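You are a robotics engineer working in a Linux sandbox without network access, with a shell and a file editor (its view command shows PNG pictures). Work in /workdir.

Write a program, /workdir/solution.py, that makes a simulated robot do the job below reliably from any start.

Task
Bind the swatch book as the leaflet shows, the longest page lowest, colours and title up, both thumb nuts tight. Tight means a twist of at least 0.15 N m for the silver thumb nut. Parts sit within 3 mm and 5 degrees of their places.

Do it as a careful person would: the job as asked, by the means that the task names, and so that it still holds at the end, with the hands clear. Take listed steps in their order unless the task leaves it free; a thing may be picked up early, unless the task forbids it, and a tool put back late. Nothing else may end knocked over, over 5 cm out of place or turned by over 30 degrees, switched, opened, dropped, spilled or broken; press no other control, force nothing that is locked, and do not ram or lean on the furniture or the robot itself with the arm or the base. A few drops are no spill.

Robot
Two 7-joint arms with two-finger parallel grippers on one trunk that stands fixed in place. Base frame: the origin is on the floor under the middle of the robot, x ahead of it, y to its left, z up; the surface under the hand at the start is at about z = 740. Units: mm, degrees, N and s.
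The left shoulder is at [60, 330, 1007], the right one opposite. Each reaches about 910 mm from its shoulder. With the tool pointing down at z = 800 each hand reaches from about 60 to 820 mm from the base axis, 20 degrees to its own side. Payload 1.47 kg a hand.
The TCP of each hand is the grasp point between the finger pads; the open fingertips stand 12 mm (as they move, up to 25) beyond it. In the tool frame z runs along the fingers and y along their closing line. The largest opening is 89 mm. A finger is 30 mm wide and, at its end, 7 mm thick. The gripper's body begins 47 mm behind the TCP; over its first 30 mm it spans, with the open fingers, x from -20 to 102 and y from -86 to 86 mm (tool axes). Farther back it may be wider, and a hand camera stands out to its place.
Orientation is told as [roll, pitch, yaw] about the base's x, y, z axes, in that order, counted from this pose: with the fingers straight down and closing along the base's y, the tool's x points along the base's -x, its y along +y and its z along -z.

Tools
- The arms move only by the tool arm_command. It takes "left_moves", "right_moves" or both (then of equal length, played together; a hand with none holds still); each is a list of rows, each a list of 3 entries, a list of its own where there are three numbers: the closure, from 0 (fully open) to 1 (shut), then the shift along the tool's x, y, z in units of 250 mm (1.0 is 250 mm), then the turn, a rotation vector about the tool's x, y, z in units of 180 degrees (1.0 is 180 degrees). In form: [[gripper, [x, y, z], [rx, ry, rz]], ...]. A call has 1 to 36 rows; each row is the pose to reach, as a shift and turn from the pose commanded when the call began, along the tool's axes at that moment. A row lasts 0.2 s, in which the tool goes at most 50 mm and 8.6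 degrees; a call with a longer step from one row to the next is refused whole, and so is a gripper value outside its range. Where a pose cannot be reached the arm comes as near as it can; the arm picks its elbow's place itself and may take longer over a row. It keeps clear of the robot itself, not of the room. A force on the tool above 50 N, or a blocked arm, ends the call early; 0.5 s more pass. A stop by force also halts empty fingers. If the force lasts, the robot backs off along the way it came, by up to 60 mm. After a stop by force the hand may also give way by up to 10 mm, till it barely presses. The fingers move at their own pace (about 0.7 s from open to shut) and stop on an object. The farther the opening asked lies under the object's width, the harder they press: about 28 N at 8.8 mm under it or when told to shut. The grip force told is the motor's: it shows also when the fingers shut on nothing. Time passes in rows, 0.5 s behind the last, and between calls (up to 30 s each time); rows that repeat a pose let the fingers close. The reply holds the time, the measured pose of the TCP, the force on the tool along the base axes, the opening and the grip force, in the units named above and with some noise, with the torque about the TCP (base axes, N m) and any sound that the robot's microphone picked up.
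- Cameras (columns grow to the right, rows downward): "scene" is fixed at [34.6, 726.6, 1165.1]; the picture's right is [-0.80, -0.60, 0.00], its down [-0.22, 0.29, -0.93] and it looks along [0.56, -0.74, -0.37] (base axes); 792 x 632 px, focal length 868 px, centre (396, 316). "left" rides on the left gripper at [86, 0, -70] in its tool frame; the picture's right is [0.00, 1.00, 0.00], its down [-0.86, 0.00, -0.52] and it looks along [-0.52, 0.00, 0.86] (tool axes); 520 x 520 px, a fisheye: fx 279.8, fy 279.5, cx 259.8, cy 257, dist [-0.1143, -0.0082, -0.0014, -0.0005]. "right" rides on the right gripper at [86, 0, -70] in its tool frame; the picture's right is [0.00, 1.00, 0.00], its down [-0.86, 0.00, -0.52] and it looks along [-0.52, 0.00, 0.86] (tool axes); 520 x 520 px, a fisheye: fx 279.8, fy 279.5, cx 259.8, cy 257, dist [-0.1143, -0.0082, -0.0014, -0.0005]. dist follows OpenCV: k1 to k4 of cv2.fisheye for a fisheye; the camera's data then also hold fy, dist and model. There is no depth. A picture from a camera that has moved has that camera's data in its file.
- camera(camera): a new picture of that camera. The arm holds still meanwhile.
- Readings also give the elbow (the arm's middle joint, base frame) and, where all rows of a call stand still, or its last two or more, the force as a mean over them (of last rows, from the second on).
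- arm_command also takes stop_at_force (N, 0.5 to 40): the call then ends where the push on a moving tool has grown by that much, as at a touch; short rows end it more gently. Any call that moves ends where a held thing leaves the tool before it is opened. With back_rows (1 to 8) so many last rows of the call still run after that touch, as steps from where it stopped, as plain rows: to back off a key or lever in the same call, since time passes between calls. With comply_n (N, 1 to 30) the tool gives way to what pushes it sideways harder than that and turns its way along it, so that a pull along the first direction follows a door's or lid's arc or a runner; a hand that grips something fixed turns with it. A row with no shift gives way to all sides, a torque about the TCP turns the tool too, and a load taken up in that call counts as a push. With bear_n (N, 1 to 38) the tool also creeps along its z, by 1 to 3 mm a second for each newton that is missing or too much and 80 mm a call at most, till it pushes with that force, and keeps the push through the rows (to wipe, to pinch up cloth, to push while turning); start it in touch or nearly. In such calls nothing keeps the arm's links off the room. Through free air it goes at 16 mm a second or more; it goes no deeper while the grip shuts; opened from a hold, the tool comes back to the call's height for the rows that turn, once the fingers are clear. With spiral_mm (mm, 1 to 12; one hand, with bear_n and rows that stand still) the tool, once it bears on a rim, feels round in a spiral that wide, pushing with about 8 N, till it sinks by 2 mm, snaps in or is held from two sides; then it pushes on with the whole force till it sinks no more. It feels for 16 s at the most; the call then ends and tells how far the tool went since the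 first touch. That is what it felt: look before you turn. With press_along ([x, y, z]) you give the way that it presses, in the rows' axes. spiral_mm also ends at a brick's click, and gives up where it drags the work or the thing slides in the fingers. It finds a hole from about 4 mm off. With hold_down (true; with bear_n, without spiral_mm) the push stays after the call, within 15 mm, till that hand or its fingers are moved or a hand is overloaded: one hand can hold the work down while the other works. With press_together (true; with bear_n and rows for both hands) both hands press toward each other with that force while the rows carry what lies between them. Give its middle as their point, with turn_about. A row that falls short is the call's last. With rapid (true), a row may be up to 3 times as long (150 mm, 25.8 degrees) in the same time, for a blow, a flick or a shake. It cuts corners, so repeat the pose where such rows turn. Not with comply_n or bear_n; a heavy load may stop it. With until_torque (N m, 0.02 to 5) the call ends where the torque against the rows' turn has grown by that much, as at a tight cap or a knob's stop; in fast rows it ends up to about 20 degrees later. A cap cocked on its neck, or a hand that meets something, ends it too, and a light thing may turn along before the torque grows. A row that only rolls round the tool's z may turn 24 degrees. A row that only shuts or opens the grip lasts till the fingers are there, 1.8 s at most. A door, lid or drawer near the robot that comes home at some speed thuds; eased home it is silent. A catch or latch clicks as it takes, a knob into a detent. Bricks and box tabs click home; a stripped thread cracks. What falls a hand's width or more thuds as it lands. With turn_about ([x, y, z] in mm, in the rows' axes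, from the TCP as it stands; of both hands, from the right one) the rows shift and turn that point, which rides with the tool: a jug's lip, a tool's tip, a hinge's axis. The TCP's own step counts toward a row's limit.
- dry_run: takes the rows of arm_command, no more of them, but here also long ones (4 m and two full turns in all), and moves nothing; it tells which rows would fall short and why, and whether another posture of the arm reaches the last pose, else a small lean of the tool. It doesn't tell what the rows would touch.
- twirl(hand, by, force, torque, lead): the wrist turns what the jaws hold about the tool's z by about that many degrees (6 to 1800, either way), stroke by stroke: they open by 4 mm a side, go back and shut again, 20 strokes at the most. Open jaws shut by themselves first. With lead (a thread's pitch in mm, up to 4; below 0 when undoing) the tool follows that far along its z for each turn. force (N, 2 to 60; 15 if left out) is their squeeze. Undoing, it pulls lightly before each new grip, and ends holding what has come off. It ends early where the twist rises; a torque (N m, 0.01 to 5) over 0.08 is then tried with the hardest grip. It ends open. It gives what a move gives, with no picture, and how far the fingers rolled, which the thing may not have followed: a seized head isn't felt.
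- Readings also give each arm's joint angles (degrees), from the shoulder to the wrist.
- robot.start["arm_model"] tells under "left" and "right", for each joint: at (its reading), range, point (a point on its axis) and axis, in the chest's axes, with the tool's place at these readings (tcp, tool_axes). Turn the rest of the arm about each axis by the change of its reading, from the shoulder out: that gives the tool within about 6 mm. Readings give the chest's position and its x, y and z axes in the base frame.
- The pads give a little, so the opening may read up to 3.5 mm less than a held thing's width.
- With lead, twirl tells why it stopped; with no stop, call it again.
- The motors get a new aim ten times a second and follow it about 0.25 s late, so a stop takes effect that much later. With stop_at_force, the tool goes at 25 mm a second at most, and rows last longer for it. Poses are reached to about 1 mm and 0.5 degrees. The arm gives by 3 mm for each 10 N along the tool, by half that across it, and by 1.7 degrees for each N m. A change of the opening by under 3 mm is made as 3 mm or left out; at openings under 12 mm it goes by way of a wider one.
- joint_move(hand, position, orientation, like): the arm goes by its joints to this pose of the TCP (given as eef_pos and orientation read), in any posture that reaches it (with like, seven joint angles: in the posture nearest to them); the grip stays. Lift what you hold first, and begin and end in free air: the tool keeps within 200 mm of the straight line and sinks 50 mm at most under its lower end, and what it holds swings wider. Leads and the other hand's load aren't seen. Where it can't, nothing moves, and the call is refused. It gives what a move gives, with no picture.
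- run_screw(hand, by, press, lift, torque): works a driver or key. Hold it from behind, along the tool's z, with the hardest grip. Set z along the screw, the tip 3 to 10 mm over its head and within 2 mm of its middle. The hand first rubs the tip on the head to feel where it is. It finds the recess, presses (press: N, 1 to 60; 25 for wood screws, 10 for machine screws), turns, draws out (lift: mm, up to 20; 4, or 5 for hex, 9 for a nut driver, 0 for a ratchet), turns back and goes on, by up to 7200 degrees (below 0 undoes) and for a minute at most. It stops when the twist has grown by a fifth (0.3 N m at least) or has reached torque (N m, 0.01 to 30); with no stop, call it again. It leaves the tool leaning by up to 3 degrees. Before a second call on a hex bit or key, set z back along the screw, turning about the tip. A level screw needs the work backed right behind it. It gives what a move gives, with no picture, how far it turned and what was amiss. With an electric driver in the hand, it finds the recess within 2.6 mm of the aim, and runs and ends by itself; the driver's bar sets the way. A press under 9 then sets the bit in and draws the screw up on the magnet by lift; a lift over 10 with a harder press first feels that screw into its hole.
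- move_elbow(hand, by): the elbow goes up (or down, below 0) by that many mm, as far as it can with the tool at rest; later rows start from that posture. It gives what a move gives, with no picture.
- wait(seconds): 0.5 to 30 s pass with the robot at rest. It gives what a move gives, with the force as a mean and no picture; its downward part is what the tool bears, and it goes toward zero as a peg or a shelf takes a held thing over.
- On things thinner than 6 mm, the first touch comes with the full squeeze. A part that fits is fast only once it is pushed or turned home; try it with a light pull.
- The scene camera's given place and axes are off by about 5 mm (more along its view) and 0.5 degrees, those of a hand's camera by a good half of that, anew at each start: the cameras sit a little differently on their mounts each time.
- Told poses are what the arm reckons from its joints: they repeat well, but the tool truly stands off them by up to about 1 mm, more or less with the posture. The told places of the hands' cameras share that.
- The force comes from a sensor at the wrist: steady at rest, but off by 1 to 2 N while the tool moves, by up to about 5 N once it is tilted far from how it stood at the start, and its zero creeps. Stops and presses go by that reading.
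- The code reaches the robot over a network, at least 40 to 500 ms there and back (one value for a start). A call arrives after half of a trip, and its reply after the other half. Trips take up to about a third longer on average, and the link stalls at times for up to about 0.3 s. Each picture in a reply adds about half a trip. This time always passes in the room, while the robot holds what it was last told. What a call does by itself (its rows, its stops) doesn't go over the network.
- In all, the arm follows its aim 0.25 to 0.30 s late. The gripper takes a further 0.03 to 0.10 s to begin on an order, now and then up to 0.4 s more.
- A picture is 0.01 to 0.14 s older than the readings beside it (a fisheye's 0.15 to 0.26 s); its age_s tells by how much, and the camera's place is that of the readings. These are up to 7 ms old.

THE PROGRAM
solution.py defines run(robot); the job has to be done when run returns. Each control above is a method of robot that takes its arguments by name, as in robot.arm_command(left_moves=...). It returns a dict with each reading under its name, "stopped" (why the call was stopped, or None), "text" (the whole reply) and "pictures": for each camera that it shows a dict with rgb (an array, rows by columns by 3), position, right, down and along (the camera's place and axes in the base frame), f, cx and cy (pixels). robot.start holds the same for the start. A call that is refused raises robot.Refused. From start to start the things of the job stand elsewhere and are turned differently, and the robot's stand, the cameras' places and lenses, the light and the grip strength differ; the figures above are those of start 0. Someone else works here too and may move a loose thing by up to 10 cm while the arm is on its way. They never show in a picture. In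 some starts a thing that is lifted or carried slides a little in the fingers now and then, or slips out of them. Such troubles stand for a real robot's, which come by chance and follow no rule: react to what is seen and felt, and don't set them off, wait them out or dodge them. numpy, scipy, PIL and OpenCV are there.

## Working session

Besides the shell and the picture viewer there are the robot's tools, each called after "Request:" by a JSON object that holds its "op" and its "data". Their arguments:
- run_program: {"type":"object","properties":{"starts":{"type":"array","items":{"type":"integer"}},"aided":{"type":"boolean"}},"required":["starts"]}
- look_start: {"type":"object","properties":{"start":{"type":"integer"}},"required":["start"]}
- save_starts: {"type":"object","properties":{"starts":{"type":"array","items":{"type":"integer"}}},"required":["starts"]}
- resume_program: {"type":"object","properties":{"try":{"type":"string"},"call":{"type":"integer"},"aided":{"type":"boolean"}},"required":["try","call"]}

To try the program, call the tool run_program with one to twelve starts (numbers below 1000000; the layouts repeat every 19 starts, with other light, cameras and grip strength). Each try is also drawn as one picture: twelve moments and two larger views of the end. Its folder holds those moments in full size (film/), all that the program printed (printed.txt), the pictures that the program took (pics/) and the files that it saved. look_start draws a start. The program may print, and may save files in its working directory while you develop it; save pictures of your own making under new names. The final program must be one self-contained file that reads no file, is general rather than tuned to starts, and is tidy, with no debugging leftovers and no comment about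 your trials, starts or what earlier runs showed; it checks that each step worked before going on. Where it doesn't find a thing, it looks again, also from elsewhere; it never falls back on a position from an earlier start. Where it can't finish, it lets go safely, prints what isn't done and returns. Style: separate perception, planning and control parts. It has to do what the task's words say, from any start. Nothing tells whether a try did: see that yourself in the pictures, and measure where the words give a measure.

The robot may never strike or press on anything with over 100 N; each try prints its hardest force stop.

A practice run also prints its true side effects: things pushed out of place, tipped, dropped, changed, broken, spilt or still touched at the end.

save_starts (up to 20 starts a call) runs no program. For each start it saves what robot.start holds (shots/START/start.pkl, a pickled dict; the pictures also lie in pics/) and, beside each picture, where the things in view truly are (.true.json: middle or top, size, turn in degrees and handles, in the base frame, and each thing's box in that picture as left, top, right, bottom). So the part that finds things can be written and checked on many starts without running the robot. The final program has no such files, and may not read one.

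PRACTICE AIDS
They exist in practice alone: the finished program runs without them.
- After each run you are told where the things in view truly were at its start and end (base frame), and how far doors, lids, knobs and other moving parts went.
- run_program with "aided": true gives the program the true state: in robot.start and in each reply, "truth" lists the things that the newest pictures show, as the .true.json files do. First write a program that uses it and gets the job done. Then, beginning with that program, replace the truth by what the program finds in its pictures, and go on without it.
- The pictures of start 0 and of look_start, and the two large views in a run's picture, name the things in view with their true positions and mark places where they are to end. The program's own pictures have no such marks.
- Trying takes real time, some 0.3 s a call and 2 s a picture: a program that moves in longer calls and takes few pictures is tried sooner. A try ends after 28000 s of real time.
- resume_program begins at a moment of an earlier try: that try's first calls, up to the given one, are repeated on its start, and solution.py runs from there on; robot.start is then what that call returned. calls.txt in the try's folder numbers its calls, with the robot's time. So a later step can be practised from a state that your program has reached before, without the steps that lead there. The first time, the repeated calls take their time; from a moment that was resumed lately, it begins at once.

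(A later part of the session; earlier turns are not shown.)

View /workdir/v/a.png

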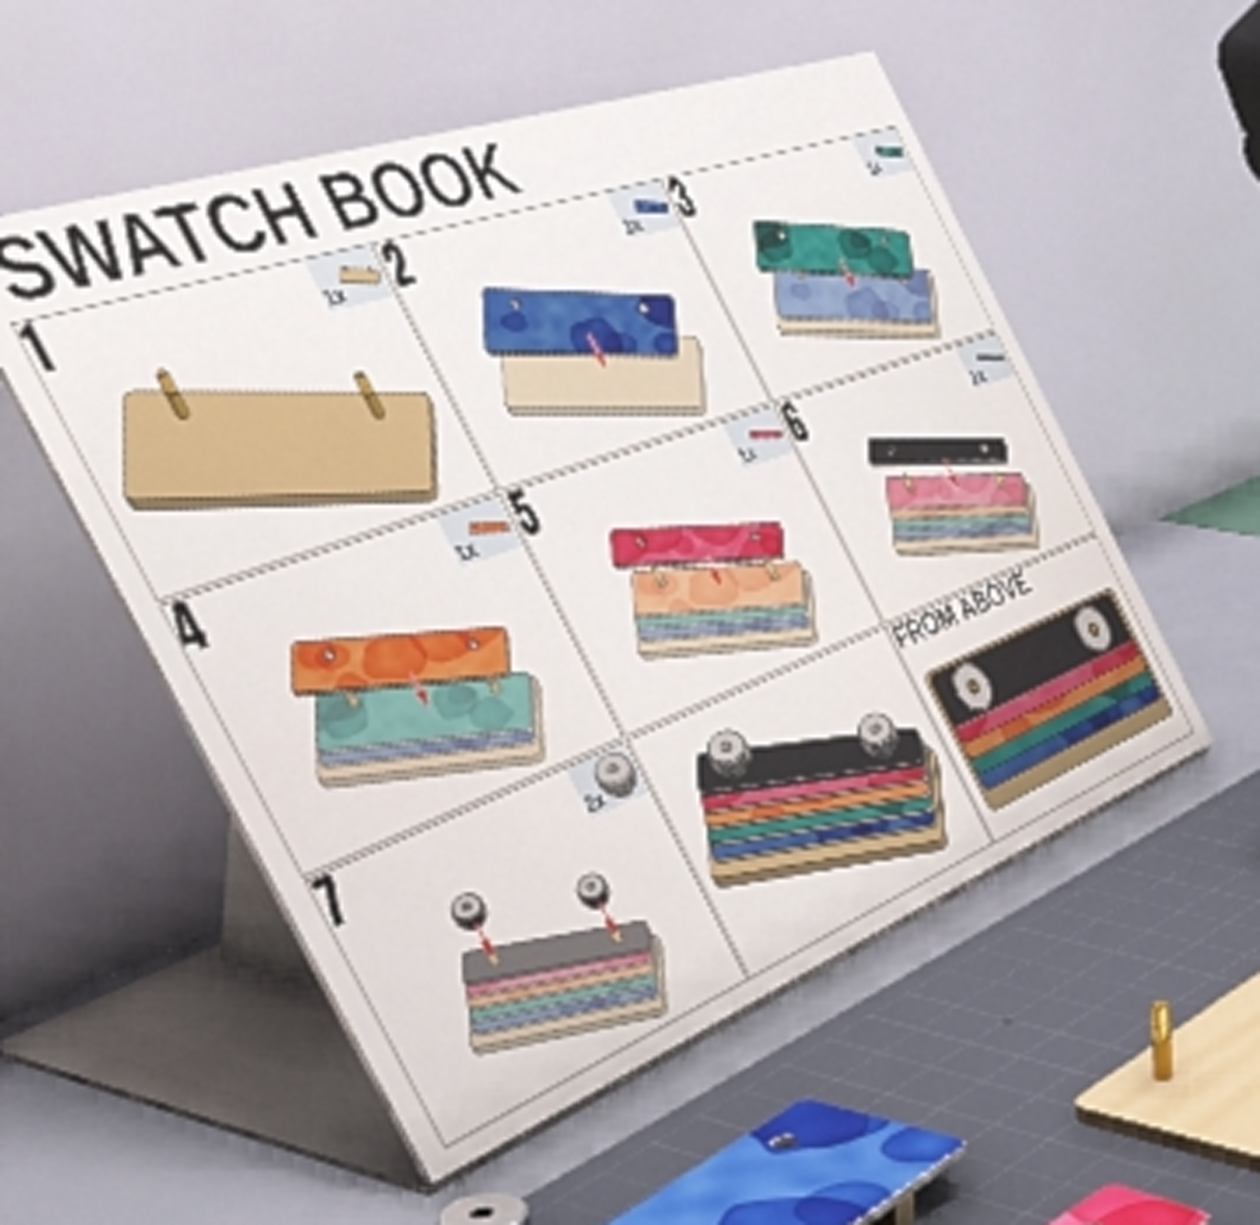

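View /workdir/v/b.png

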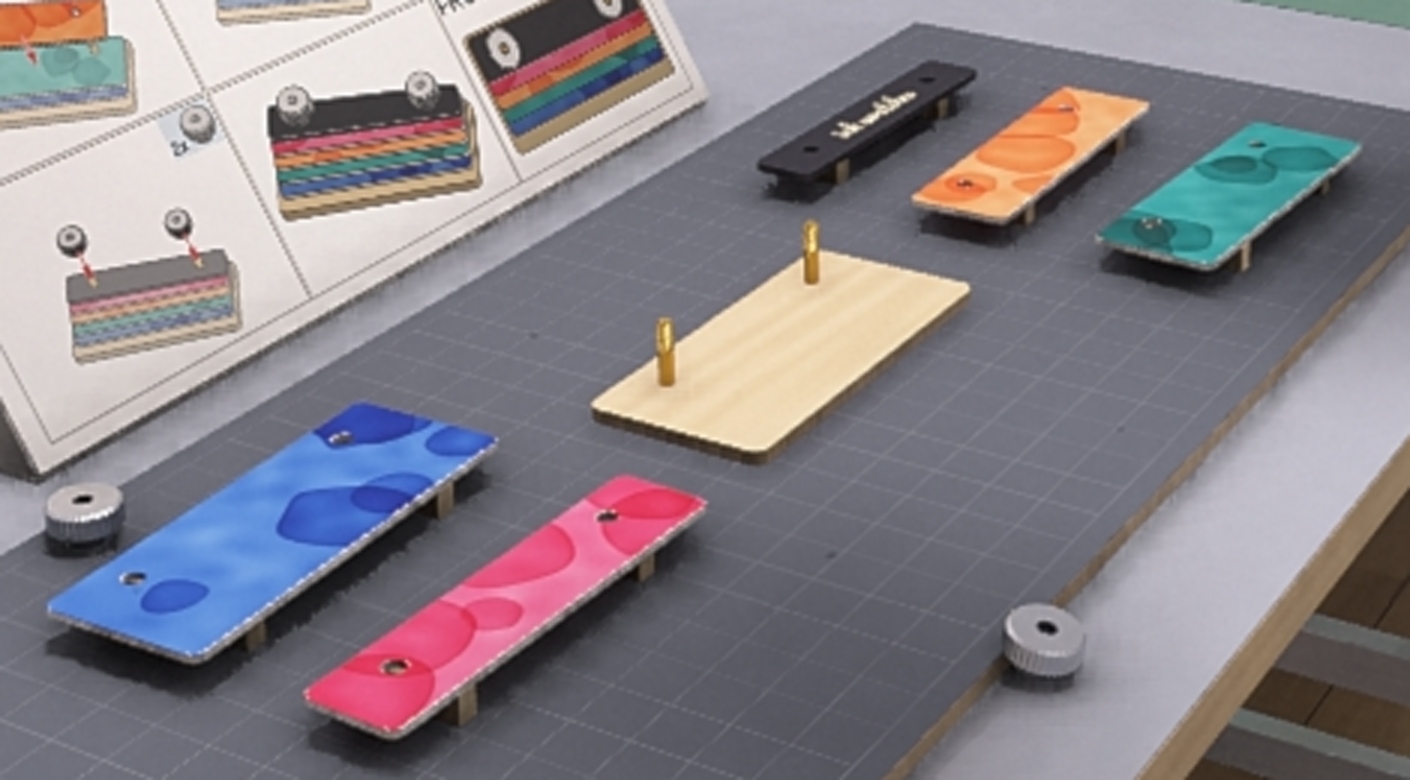

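```bash
cd /workdir; python3 -c "
import json,pickle
for s in range(19):
    T={}
    for c in ['scene','left','right']:
        for t in json.load(open(f'shots/{s}/pics/000_{c}.true.json'))['things']:
            T.setdefault((t['name'],tuple(t['centre'])),(t,[]))[1].append(c[0])
    st=pickle.load(open(f'shots/{s}/start.pkl','rb'))
    print('---',s,st['left_eef_pos'],st['left_orientation'],st['right_eef_pos'],st['right_orientation'],st['chest position'],st['pictures']['scene']['position'])
    for k,(t,c) in sorted(T.items()):
        print('  ',t['name'].ljust(20),t['centre'],t['size'],t['yaw'],t['tilt'],t['foot_top_z'],''.join(c))
"
```

```text
--- 0 [422.9, 187.2, 1016.8] [0.0, 0.0, -0.1] [447.0, -120.1, 1007.8] [0.0, 0.0, -0.1] [0.0, -0.0, 1007.0] [  34.6  726.6 1165.1]
   black book cover     [680.0, -119.0, 761.0] [150.0, 27.0, 4.0] -83.0 0 [759.0, 763.0] slr
   blue swatch page     [612.0, 275.0, 760.0] [150.0, 59.0, 3.0] -80.0 0 [759.0, 762.0] slr
   grey project board   [569.0, 67.0, 749.0] [720.0, 300.0, 19.0] -82.0 0 [740.0, 759.0] slr
   orange swatch page   [601.0, -130.0, 760.0] [150.0, 43.0, 3.0] -81.0 0 [759.0, 762.0] slr
   pink swatch page     [523.0, 263.0, 760.0] [150.0, 35.0, 3.0] -84.0 0 [759.0, 762.0] slr
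   silver thumb nut     [395.0, 175.0, 748.0] [24.0, 24.0, 14.0] 153.0 12 [738.0, 758.0] slr
   silver thumb nut     [671.0, 306.0, 755.0] [24.0, 24.0, 14.0] -129.0 0 [748.0, 762.0] slr
   swatch book back     [576.0, 68.0, 763.0] [156.0, 71.0, 31.0] -82.0 0 [748.0, 779.0] slr
   teal swatch page     [512.0, -142.0, 760.0] [150.0, 51.0, 3.0] -85.0 0 [759.0, 762.0] slr
--- 1 [444.9, 295.6, 985.4] [0.1, 0.0, 0.0] [478.1, -632.0, 1043.2] [0.0, 0.1, 0.1] [0.1, 0.0, 1007.0] [ 228.  -991.7 1196.5]
   black book cover     [748.0, -90.0, 761.0] [150.0, 27.0, 4.0] -78.0 0 [759.0, 763.0] slr
   blue swatch page     [646.0, 297.0, 760.0] [150.0, 59.0, 3.0] -75.0 0 [759.0, 762.0] slr
   grey project board   [621.0, 86.0, 749.0] [720.0, 300.0, 19.0] -77.0 0 [740.0, 759.0] slr
   orange swatch page   [670.0, -108.0, 760.0] [150.0, 43.0, 3.0] -76.0 0 [759.0, 762.0] slr
   pink swatch page     [558.0, 277.0, 760.0] [150.0, 35.0, 3.0] -79.0 0 [759.0, 762.0] slr
   silver thumb nut     [518.0, 216.0, 755.0] [24.0, 24.0, 14.0] -160.0 0 [748.0, 762.0] slr
   silver thumb nut     [682.0, 185.0, 755.0] [24.0, 24.0, 14.0] -13.0 0 [748.0, 762.0] slr
   swatch book back     [628.0, 88.0, 763.0] [156.0, 71.0, 31.0] -77.0 0 [748.0, 779.0] slr
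   teal swatch page     [582.0, -128.0, 760.0] [150.0, 51.0, 3.0] -80.0 0 [759.0, 762.0] slr
--- 2 [398.6, 236.1, 1086.6] [0.0, 0.0, 0.1] [365.8, -139.0, 1082.7] [0.0, 0.0, 0.1] [0.1, -0.1, 1006.8] [ 218.1  793.2 1145. ]
   black book cover     [810.0, -90.0, 761.0] [150.0, 27.0, 4.0] -78.0 0 [759.0, 763.0] slr
   blue swatch page     [707.0, 297.0, 760.0] [150.0, 59.0, 3.0] -75.0 0 [759.0, 762.0] slr
   orange swatch page   [732.0, -108.0, 760.0] [150.0, 43.0, 3.0] -76.0 0 [759.0, 762.0] slr
   pink swatch page     [619.0, 277.0, 760.0] [150.0, 35.0, 3.0] -79.0 0 [759.0, 762.0] slr
   silver thumb nut     [494.0, 328.0, 755.0] [24.0, 24.0, 14.0] 67.0 0 [748.0, 762.0] slr
   silver thumb nut     [556.0, 19.0, 755.0] [24.0, 24.0, 14.0] -175.0 0 [748.0, 762.0] slr
   teal swatch page     [644.0, -127.0, 760.0] [150.0, 51.0, 3.0] -80.0 0 [759.0, 762.0] slr
--- 3 [378.6, 99.6, 1083.5] [0.0, 0.0, 0.0] [486.1, -362.5, 1021.3] [0.0, 0.0, 0.0] [0.1, 0.0, 1007.1] [ 320.1  735.2 1190.3]
   black book cover     [519.0, -260.0, 761.0] [150.0, 27.0, 4.0] -98.0 0 [759.0, 763.0] slr
   blue swatch page     [550.0, 139.0, 760.0] [150.0, 59.0, 3.0] -95.0 0 [759.0, 762.0] slr
   grey project board   [458.0, -52.0, 749.0] [720.0, 300.0, 19.0] -97.0 0 [740.0, 759.0] slr
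   orange swatch page   [440.0, -251.0, 760.0] [150.0, 43.0, 3.0] -96.0 0 [759.0, 762.0] slr
   pink swatch page     [461.0, 149.0, 760.0] [150.0, 35.0, 3.0] -99.0 0 [759.0, 762.0] slr
   silver thumb nut     [432.0, 283.0, 755.0] [24.0, 24.0, 14.0] -161.0 0 [748.0, 762.0] slr
   silver thumb nut     [556.0, -90.0, 755.0] [24.0, 24.0, 14.0] -152.0 0 [748.0, 762.0] slr
   swatch book back     [464.0, -52.0, 763.0] [156.0, 71.0, 31.0] -97.0 0 [748.0, 779.0] slr
   teal swatch page     [350.0, -241.0, 760.0] [150.0, 51.0, 3.0] -100.0 0 [759.0, 762.0] slr
--- 4 [400.7, 231.9, 1039.1] [0.0, 0.0, 0.0] [447.1, -119.2, 1007.8] [0.0, 0.0, 0.0] [0.1, -0.0, 1007.1] [ 172.9  732.1 1044.3]
   black book cover     [719.0, -116.0, 761.0] [150.0, 27.0, 4.0] -80.0 0 [759.0, 763.0] slr
   blue swatch page     [631.0, 275.0, 760.0] [150.0, 59.0, 3.0] -77.0 0 [759.0, 762.0] slr
   grey project board   [598.0, 66.0, 749.0] [720.0, 300.0, 19.0] -79.0 0 [740.0, 759.0] slr
   orange swatch page   [640.0, -130.0, 760.0] [150.0, 43.0, 3.0] -78.0 0 [759.0, 762.0] slr
   pink swatch page     [542.0, 258.0, 760.0] [150.0, 35.0, 3.0] -81.0 0 [759.0, 762.0] slr
   silver thumb nut     [536.0, -12.0, 755.0] [24.0, 24.0, 14.0] 40.0 0 [748.0, 762.0] slr
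   silver thumb nut     [726.0, 160.0, 755.0] [24.0, 24.0, 14.0] -43.0 0 [748.0, 762.0] slr
   swatch book back     [605.0, 67.0, 763.0] [156.0, 71.0, 31.0] -79.0 0 [748.0, 779.0] slr
   teal swatch page     [552.0, -147.0, 760.0] [150.0, 51.0, 3.0] -82.0 0 [759.0, 762.0] slr
--- 5 [388.9, 250.4, 1092.8] [0.0, -0.1, 0.0] [381.7, -86.1, 1079.6] [0.0, 0.0, 0.1] [0.1, -0.0, 1007.0] [ 471.9 -772.1 1137.7]
   black book cover     [645.0, -126.0, 761.0] [150.0, 27.0, 4.0] -84.0 0 [759.0, 763.0] slr
   blue swatch page     [579.0, 269.0, 760.0] [150.0, 59.0, 3.0] -81.0 0 [759.0, 762.0] slr
   grey project board   [535.0, 61.0, 749.0] [720.0, 300.0, 19.0] -83.0 0 [740.0, 759.0] slr
   orange swatch page   [566.0, -136.0, 760.0] [150.0, 43.0, 3.0] -82.0 0 [759.0, 762.0] slr
   pink swatch page     [490.0, 257.0, 760.0] [150.0, 35.0, 3.0] -85.0 0 [759.0, 762.0] slr
   silver thumb nut     [366.0, 211.0, 755.0] [24.0, 24.0, 14.0] 165.0 0 [748.0, 762.0] slr
   silver thumb nut     [411.0, 135.0, 755.0] [24.0, 24.0, 14.0] 150.0 0 [748.0, 762.0] slr
   swatch book back     [542.0, 62.0, 763.0] [156.0, 71.0, 31.0] -83.0 0 [748.0, 779.0] slr
   teal swatch page     [477.0, -148.0, 760.0] [150.0, 51.0, 3.0] -86.0 0 [759.0, 762.0] slr
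--- 6 [445.7, 124.5, 1006.2] [-0.1, 0.0, 0.0] [409.0, -284.8, 1046.7] [0.2, 0.1, -0.1] [0.1, -0.1, 1007.0] [ 496.  1081.5 1166.8]
   black book cover     [692.0, -273.0, 761.0] [150.0, 27.0, 4.0] -99.0 0 [759.0, 763.0] slr
   blue swatch page     [731.0, 126.0, 760.0] [150.0, 59.0, 3.0] -96.0 0 [759.0, 762.0] slr
   grey project board   [635.0, -63.0, 749.0] [720.0, 300.0, 19.0] -98.0 0 [740.0, 759.0] slr
   orange swatch page   [613.0, -262.0, 760.0] [150.0, 43.0, 3.0] -97.0 0 [759.0, 762.0] slr
   pink swatch page     [641.0, 138.0, 760.0] [150.0, 35.0, 3.0] -100.0 0 [759.0, 762.0] slr
   silver thumb nut     [553.0, 1.0, 755.0] [24.0, 24.0, 14.0] -122.0 0 [748.0, 762.0] slr
   silver thumb nut     [712.0, -42.0, 755.0] [24.0, 24.0, 14.0] 77.0 0 [748.0, 762.0] slr
   swatch book back     [641.0, -64.0, 763.0] [156.0, 71.0, 31.0] -98.0 0 [748.0, 779.0] slr
   teal swatch page     [524.0, -250.0, 760.0] [150.0, 51.0, 3.0] -101.0 0 [759.0, 762.0] slr
--- 7 [367.8, 133.7, 1079.0] [0.0, 0.0, 0.0] [409.4, -214.8, 1044.1] [0.0, 0.0, 0.1] [0.0, 0.0, 1006.9] [  -4.5 1032.  1324.5]
   black book cover     [518.0, -227.0, 761.0] [150.0, 27.0, 4.0] -95.0 0 [759.0, 763.0] slr
   blue swatch page     [534.0, 173.0, 760.0] [150.0, 59.0, 3.0] -92.0 0 [759.0, 762.0] slr
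   grey project board   [448.0, -21.0, 749.0] [720.0, 300.0, 19.0] -94.0 0 [740.0, 759.0] slr
   orange swatch page   [438.0, -221.0, 760.0] [150.0, 43.0, 3.0] -93.0 0 [759.0, 762.0] slr
   pink swatch page     [444.0, 180.0, 760.0] [150.0, 35.0, 3.0] -96.0 0 [759.0, 762.0] slr
   silver thumb nut     [308.0, -29.0, 755.0] [24.0, 24.0, 14.0] -154.0 0 [748.0, 762.0] slr
   silver thumb nut     [310.0, 245.0, 750.0] [24.0, 24.0, 14.0] 119.0 44 [733.0, 766.0] slr
   swatch book back     [455.0, -21.0, 763.0] [156.0, 71.0, 31.0] -94.0 0 [748.0, 779.0] slr
   swatch book leaflet  [732.0, -78.0, 873.0] [420.0, 193.0, 265.0] -96.0 0 [740.0, 1005.0] slr
   teal swatch page     [348.0, -214.0, 760.0] [150.0, 51.0, 3.0] -97.0 0 [759.0, 762.0] slr
--- 8 [413.0, 208.2, 1022.6] [0.0, 0.0, 0.0] [384.7, -70.4, 1061.8] [0.0, 0.1, 0.0] [0.0, -0.1, 1006.9] [ -11.3 1061.8 1144.3]
   black book cover     [720.0, -65.0, 761.0] [150.0, 27.0, 4.0] -77.0 0 [759.0, 763.0] slr
   blue swatch page     [608.0, 319.0, 760.0] [150.0, 59.0, 3.0] -74.0 0 [759.0, 762.0] slr
   grey project board   [589.0, 108.0, 749.0] [720.0, 300.0, 19.0] -76.0 0 [740.0, 759.0] slr
   orange swatch page   [643.0, -85.0, 760.0] [150.0, 43.0, 3.0] -75.0 0 [759.0, 762.0] slr
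   pink swatch page     [521.0, 297.0, 760.0] [150.0, 35.0, 3.0] -78.0 0 [759.0, 762.0] slr
   silver thumb nut     [690.0, 275.0, 755.0] [24.0, 24.0, 14.0] 10.0 0 [748.0, 762.0] slr
   silver thumb nut     [712.0, 144.0, 755.0] [24.0, 24.0, 14.0] 91.0 0 [748.0, 762.0] slr
   swatch book back     [595.0, 109.0, 763.0] [156.0, 71.0, 31.0] -76.0 0 [748.0, 779.0] slr
   teal swatch page     [555.0, -107.0, 760.0] [150.0, 51.0, 3.0] -79.0 0 [759.0, 762.0] slr
--- 9 [412.2, 210.4, 1033.3] [0.0, 0.0, 0.0] [451.4, -102.3, 1000.3] [0.0, 0.0, -0.1] [0.0, 0.0, 1006.8] [  405.9 -1023.5  1118.4]
   black book cover     [654.0, -72.0, 761.0] [150.0, 27.0, 4.0] -78.0 0 [759.0, 763.0] slr
   blue swatch page     [551.0, 315.0, 760.0] [150.0, 59.0, 3.0] -75.0 0 [759.0, 762.0] slr
   grey project board   [527.0, 105.0, 749.0] [720.0, 300.0, 19.0] -77.0 0 [740.0, 759.0] slr
   orange swatch page   [576.0, -89.0, 760.0] [150.0, 43.0, 3.0] -76.0 0 [759.0, 762.0] slr
   pink swatch page     [464.0, 295.0, 760.0] [150.0, 35.0, 3.0] -79.0 0 [759.0, 762.0] slr
   silver thumb nut     [391.0, 358.0, 755.0] [24.0, 24.0, 14.0] -32.0 0 [748.0, 762.0] slr
   silver thumb nut     [631.0, 62.0, 755.0] [24.0, 24.0, 14.0] -25.0 0 [748.0, 762.0] slr
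   swatch book back     [533.0, 106.0, 763.0] [156.0, 71.0, 31.0] -77.0 0 [748.0, 779.0] slr
   swatch book leaflet  [803.0, 179.0, 873.0] [420.0, 193.0, 265.0] -77.0 0 [740.0, 1005.0] slr
   teal swatch page     [488.0, -109.0, 760.0] [150.0, 51.0, 3.0] -80.0 0 [759.0, 762.0] slr
--- 10 [439.6, 143.9, 1003.4] [-0.1, 0.0, 0.1] [419.9, -194.7, 1090.1] [0.0, -0.1, 0.1] [0.0, -0.0, 1007.0] [ 121.   770.1 1087.1]
   black book cover     [563.0, -161.0, 761.0] [150.0, 27.0, 4.0] -85.0 0 [759.0, 763.0] slr
   blue swatch page     [505.0, 235.0, 760.0] [150.0, 59.0, 3.0] -82.0 0 [759.0, 762.0] slr
   grey project board   [457.0, 29.0, 749.0] [720.0, 300.0, 19.0] -84.0 0 [740.0, 759.0] slr
   orange swatch page   [484.0, -170.0, 760.0] [150.0, 43.0, 3.0] -83.0 0 [759.0, 762.0] slr
   pink swatch page     [416.0, 225.0, 760.0] [150.0, 35.0, 3.0] -86.0 0 [759.0, 762.0] slr
   silver thumb nut     [366.0, 32.0, 755.0] [24.0, 24.0, 14.0] 139.0 0 [748.0, 762.0] slr
   silver thumb nut     [402.0, -65.0, 755.0] [24.0, 24.0, 14.0] -39.0 0 [748.0, 762.0] slr
   swatch book back     [464.0, 29.0, 763.0] [156.0, 71.0, 31.0] -84.0 0 [748.0, 779.0] slr
   swatch book leaflet  [721.0, 89.0, 873.0] [420.0, 193.0, 265.0] -85.0 0 [740.0, 1005.0] slr
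   teal swatch page     [394.0, -179.0, 760.0] [150.0, 51.0, 3.0] -87.0 0 [759.0, 762.0] slr
--- 11 [394.2, 551.3, 1074.0] [0.0, -0.1, 0.1] [444.5, -295.4, 1041.2] [0.0, 0.0, 0.1] [0.0, -0.0, 1007.0] [  -30.6 -1000.9  1365.8]
   black book cover     [663.0, -291.0, 761.0] [150.0, 27.0, 4.0] -101.0 0 [759.0, 763.0] slr
   blue swatch page     [716.0, 106.0, 760.0] [150.0, 59.0, 3.0] -98.0 0 [759.0, 762.0] slr
   grey project board   [613.0, -79.0, 749.0] [720.0, 300.0, 19.0] -100.0 0 [740.0, 759.0] slr
   orange swatch page   [584.0, -277.0, 760.0] [150.0, 43.0, 3.0] -99.0 0 [759.0, 762.0] slr
   pink swatch page     [628.0, 121.0, 760.0] [150.0, 35.0, 3.0] -102.0 0 [759.0, 762.0] slr
   silver thumb nut     [509.0, 9.0, 755.0] [24.0, 24.0, 14.0] -111.0 0 [748.0, 762.0] slr
   silver thumb nut     [756.0, -12.0, 755.0] [24.0, 24.0, 14.0] 108.0 0 [748.0, 762.0] slr
   swatch book back     [620.0, -81.0, 763.0] [156.0, 71.0, 31.0] -100.0 0 [748.0, 779.0] slr
   teal swatch page     [496.0, -262.0, 760.0] [150.0, 51.0, 3.0] -103.0 0 [759.0, 762.0] slr
--- 12 [363.4, 286.4, 1088.7] [0.0, 0.0, -0.2] [390.4, -33.1, 1089.3] [0.0, 0.0, -0.1] [0.0, -0.2, 1006.9] [ 170.3  792.8 1173.8]
   black book cover     [673.0, -52.0, 761.0] [150.0, 27.0, 4.0] -80.0 0 [759.0, 763.0] slr
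   blue swatch page     [582.0, 337.0, 760.0] [150.0, 59.0, 3.0] -77.0 0 [759.0, 762.0] slr
   grey project board   [552.0, 128.0, 749.0] [720.0, 300.0, 19.0] -79.0 0 [740.0, 759.0] slr
   orange swatch page   [595.0, -68.0, 760.0] [150.0, 43.0, 3.0] -78.0 0 [759.0, 762.0] slr
   pink swatch page     [494.0, 320.0, 760.0] [150.0, 35.0, 3.0] -81.0 0 [759.0, 762.0] slr
   silver thumb nut     [395.0, 110.0, 751.0] [24.0, 24.0, 14.0] 129.0 52 [733.0, 768.0] slr
   silver thumb nut     [644.0, 367.0, 755.0] [24.0, 24.0, 14.0] 20.0 0 [748.0, 762.0] slr
   swatch book back     [558.0, 129.0, 763.0] [156.0, 71.0, 31.0] -79.0 0 [748.0, 779.0] slr
   teal swatch page     [507.0, -85.0, 760.0] [150.0, 51.0, 3.0] -82.0 0 [759.0, 762.0] slr
--- 13 [373.3, 118.1, 1080.8] [0.0, 0.0, 0.0] [452.2, -250.7, 1017.4] [0.1, 0.0, -0.1] [-0.1, -0.1, 1007.0] [ -22.5 1016.9 1319. ]
   black book cover     [563.0, -209.0, 761.0] [150.0, 27.0, 4.0] -91.0 0 [759.0, 763.0] slr
   blue swatch page     [546.0, 191.0, 760.0] [150.0, 59.0, 3.0] -88.0 0 [759.0, 762.0] slr
   grey project board   [477.0, -10.0, 749.0] [720.0, 300.0, 19.0] -90.0 0 [740.0, 759.0] slr
   orange swatch page   [483.0, -210.0, 760.0] [150.0, 43.0, 3.0] -89.0 0 [759.0, 762.0] slr
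   pink swatch page     [456.0, 190.0, 760.0] [150.0, 35.0, 3.0] -92.0 0 [759.0, 762.0] slr
   silver thumb nut     [373.0, -64.0, 755.0] [24.0, 24.0, 14.0] 16.0 0 [748.0, 762.0] slr
   silver thumb nut     [612.0, 5.0, 755.0] [24.0, 24.0, 14.0] 158.0 0 [748.0, 762.0] slr
   swatch book back     [483.0, -10.0, 763.0] [156.0, 71.0, 31.0] -90.0 0 [748.0, 779.0] slr
   teal swatch page     [393.0, -210.0, 760.0] [150.0, 51.0, 3.0] -93.0 0 [759.0, 762.0] slr
--- 14 [449.3, 108.9, 1016.6] [-0.1, 0.0, 0.1] [445.5, -279.5, 1016.2] [-0.1, -0.1, 0.3] [0.2, -0.1, 1006.9] [ 176.5 -768.2 1122.5]
   black book cover     [647.0, -233.0, 761.0] [150.0, 27.0, 4.0] -93.0 0 [759.0, 763.0] slr
   blue swatch page     [643.0, 167.0, 760.0] [150.0, 59.0, 3.0] -90.0 0 [759.0, 762.0] slr
   grey project board   [568.0, -31.0, 749.0] [720.0, 300.0, 19.0] -92.0 0 [740.0, 759.0] slr
   orange swatch page   [567.0, -231.0, 760.0] [150.0, 43.0, 3.0] -91.0 0 [759.0, 762.0] slr
   pink swatch page     [553.0, 170.0, 760.0] [150.0, 35.0, 3.0] -94.0 0 [759.0, 762.0] slr
   silver thumb nut     [435.0, 275.0, 755.0] [24.0, 24.0, 14.0] 4.0 0 [748.0, 762.0] slr
   silver thumb nut     [449.0, 108.0, 755.0] [24.0, 24.0, 14.0] 25.0 0 [748.0, 762.0] slr
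   swatch book back     [574.0, -31.0, 763.0] [156.0, 71.0, 31.0] -92.0 0 [748.0, 779.0] slr
   swatch book leaflet  [842.0, -15.0, 873.0] [420.0, 193.0, 265.0] -89.0 0 [740.0, 1005.0] slr
   teal swatch page     [477.0, -229.0, 760.0] [150.0, 51.0, 3.0] -95.0 0 [759.0, 762.0] slr
--- 15 [441.7, 138.7, 1053.6] [0.0, 0.0, 0.1] [487.2, -196.6, 989.6] [0.0, -0.1, 0.1] [0.1, 0.0, 1007.1] [ 287.9 -761.3 1133.5]
   black book cover     [553.0, -185.0, 761.0] [150.0, 27.0, 4.0] -89.0 0 [759.0, 763.0] slr
   blue swatch page     [524.0, 214.0, 760.0] [150.0, 59.0, 3.0] -86.0 0 [759.0, 762.0] slr
   grey project board   [461.0, 12.0, 749.0] [720.0, 300.0, 19.0] -88.0 0 [740.0, 759.0] slr
   orange swatch page   [473.0, -188.0, 760.0] [150.0, 43.0, 3.0] -87.0 0 [759.0, 762.0] slr
   pink swatch page     [434.0, 211.0, 760.0] [150.0, 35.0, 3.0] -90.0 0 [759.0, 762.0] slr
   silver thumb nut     [372.0, 290.0, 755.0] [24.0, 24.0, 14.0] 37.0 0 [748.0, 762.0] slr
   silver thumb nut     [388.0, 71.0, 755.0] [24.0, 24.0, 14.0] 26.0 0 [748.0, 762.0] slr
   swatch book back     [467.0, 12.0, 763.0] [156.0, 71.0, 31.0] -88.0 0 [748.0, 779.0] slr
   swatch book leaflet  [750.0, 34.0, 873.0] [420.0, 193.0, 265.0] -87.0 0 [740.0, 1005.0] slr
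   teal swatch page     [383.0, -191.0, 760.0] [150.0, 51.0, 3.0] -91.0 0 [759.0, 762.0] slr
--- 16 [411.9, 210.9, 1072.7] [0.0, 0.0, 0.0] [430.4, -169.6, 1037.3] [0.1, 0.0, -0.1] [-0.1, -0.0, 1007.0] [  267.5 -1020.1  1188.4]
   black book cover     [736.0, -95.0, 761.0] [150.0, 27.0, 4.0] -79.0 0 [759.0, 763.0] slr
   blue swatch page     [637.0, 293.0, 760.0] [150.0, 59.0, 3.0] -76.0 0 [759.0, 762.0] slr
   grey project board   [611.0, 82.0, 749.0] [720.0, 300.0, 19.0] -78.0 0 [740.0, 759.0] slr
   orange swatch page   [658.0, -112.0, 760.0] [150.0, 43.0, 3.0] -77.0 0 [759.0, 762.0] slr
   pink swatch page     [549.0, 273.0, 760.0] [150.0, 35.0, 3.0] -80.0 0 [759.0, 762.0] slr
   silver thumb nut     [565.0, -16.0, 755.0] [24.0, 24.0, 14.0] 160.0 0 [748.0, 762.0] slr
   silver thumb nut     [687.0, 172.0, 755.0] [24.0, 24.0, 14.0] 173.0 0 [748.0, 762.0] slr
   swatch book back     [617.0, 84.0, 763.0] [156.0, 71.0, 31.0] -78.0 0 [748.0, 779.0] slr
   teal swatch page     [570.0, -131.0, 760.0] [150.0, 51.0, 3.0] -81.0 0 [759.0, 762.0] slr
--- 17 [419.3, 196.4, 1047.9] [0.0, 0.0, 0.1] [413.3, -209.6, 1087.5] [0.2, -0.1, 0.0] [-0.0, -0.2, 1007.0] [   3.4 -897.2 1210.9]
   black book cover     [682.0, -128.0, 761.0] [150.0, 27.0, 4.0] -87.0 0 [759.0, 763.0] slr
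   blue swatch page     [639.0, 270.0, 760.0] [150.0, 59.0, 3.0] -84.0 0 [759.0, 762.0] slr
   grey project board   [583.0, 66.0, 749.0] [720.0, 300.0, 19.0] -86.0 0 [740.0, 759.0] slr
   orange swatch page   [602.0, -133.0, 760.0] [150.0, 43.0, 3.0] -85.0 0 [759.0, 762.0] slr
   pink swatch page     [549.0, 264.0, 760.0] [150.0, 35.0, 3.0] -88.0 0 [759.0, 762.0] slr
   silver thumb nut     [479.0, 63.0, 755.0] [24.0, 24.0, 14.0] 22.0 0 [748.0, 762.0] slr
   silver thumb nut     [672.0, -8.0, 755.0] [24.0, 24.0, 14.0] -115.0 0 [748.0, 762.0] slr
   swatch book back     [590.0, 66.0, 763.0] [156.0, 71.0, 31.0] -86.0 0 [748.0, 779.0] slr
   teal swatch page     [512.0, -140.0, 760.0] [150.0, 51.0, 3.0] -89.0 0 [759.0, 762.0] slr
--- 18 [433.7, 161.9, 1005.1] [0.0, 0.0, 0.1] [510.6, -345.7, 1021.5] [0.2, -0.1, 0.0] [0.1, 0.2, 1007.1] [ 206.3  983.2 1383.8]
   black book cover     [671.0, -230.0, 761.0] [150.0, 27.0, 4.0] -91.0 0 [759.0, 763.0] slr
   blue swatch page     [656.0, 170.0, 760.0] [150.0, 59.0, 3.0] -88.0 0 [759.0, 762.0] slr
   grey project board   [586.0, -30.0, 749.0] [720.0, 300.0, 19.0] -90.0 0 [740.0, 759.0] slr
   orange swatch page   [591.0, -230.0, 760.0] [150.0, 43.0, 3.0] -89.0 0 [759.0, 762.0] slr
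   pink swatch page     [566.0, 170.0, 760.0] [150.0, 35.0, 3.0] -92.0 0 [759.0, 762.0] slr
   silver thumb nut     [463.0, -99.0, 755.0] [24.0, 24.0, 14.0] 30.0 0 [748.0, 762.0] slr
   silver thumb nut     [511.0, 177.0, 755.0] [24.0, 24.0, 14.0] -93.0 0 [748.0, 762.0] slr
   swatch book back     [592.0, -30.0, 763.0] [156.0, 71.0, 31.0] -90.0 0 [748.0, 779.0] slr
   teal swatch page     [501.0, -230.0, 760.0] [150.0, 51.0, 3.0] -93.0 0 [759.0, 762.0] slr
```

```bash
cd /workdir; python3 -c "
import cv2,numpy as np
for g in range(0,19,6):
    ims=[]
    for s in range(g,g+6):
        if s<19:
            im=cv2.imread(f'shots/{s}/pics/000_scene.png'); im=cv2.resize(im,(660,526),interpolation=cv2.INTER_AREA); cv2.putText(im,str(s),(10,30),0,1,(0,0,255),2)
        else: im=np.zeros((526,660,3),np.uint8)
        ims.append(im)
    cv2.imwrite(f'v/sc{g}.png',np.vstack([np.hstack(ims[:3]),np.hstack(ims[3:])]))
"
```

```text
(no output)
```

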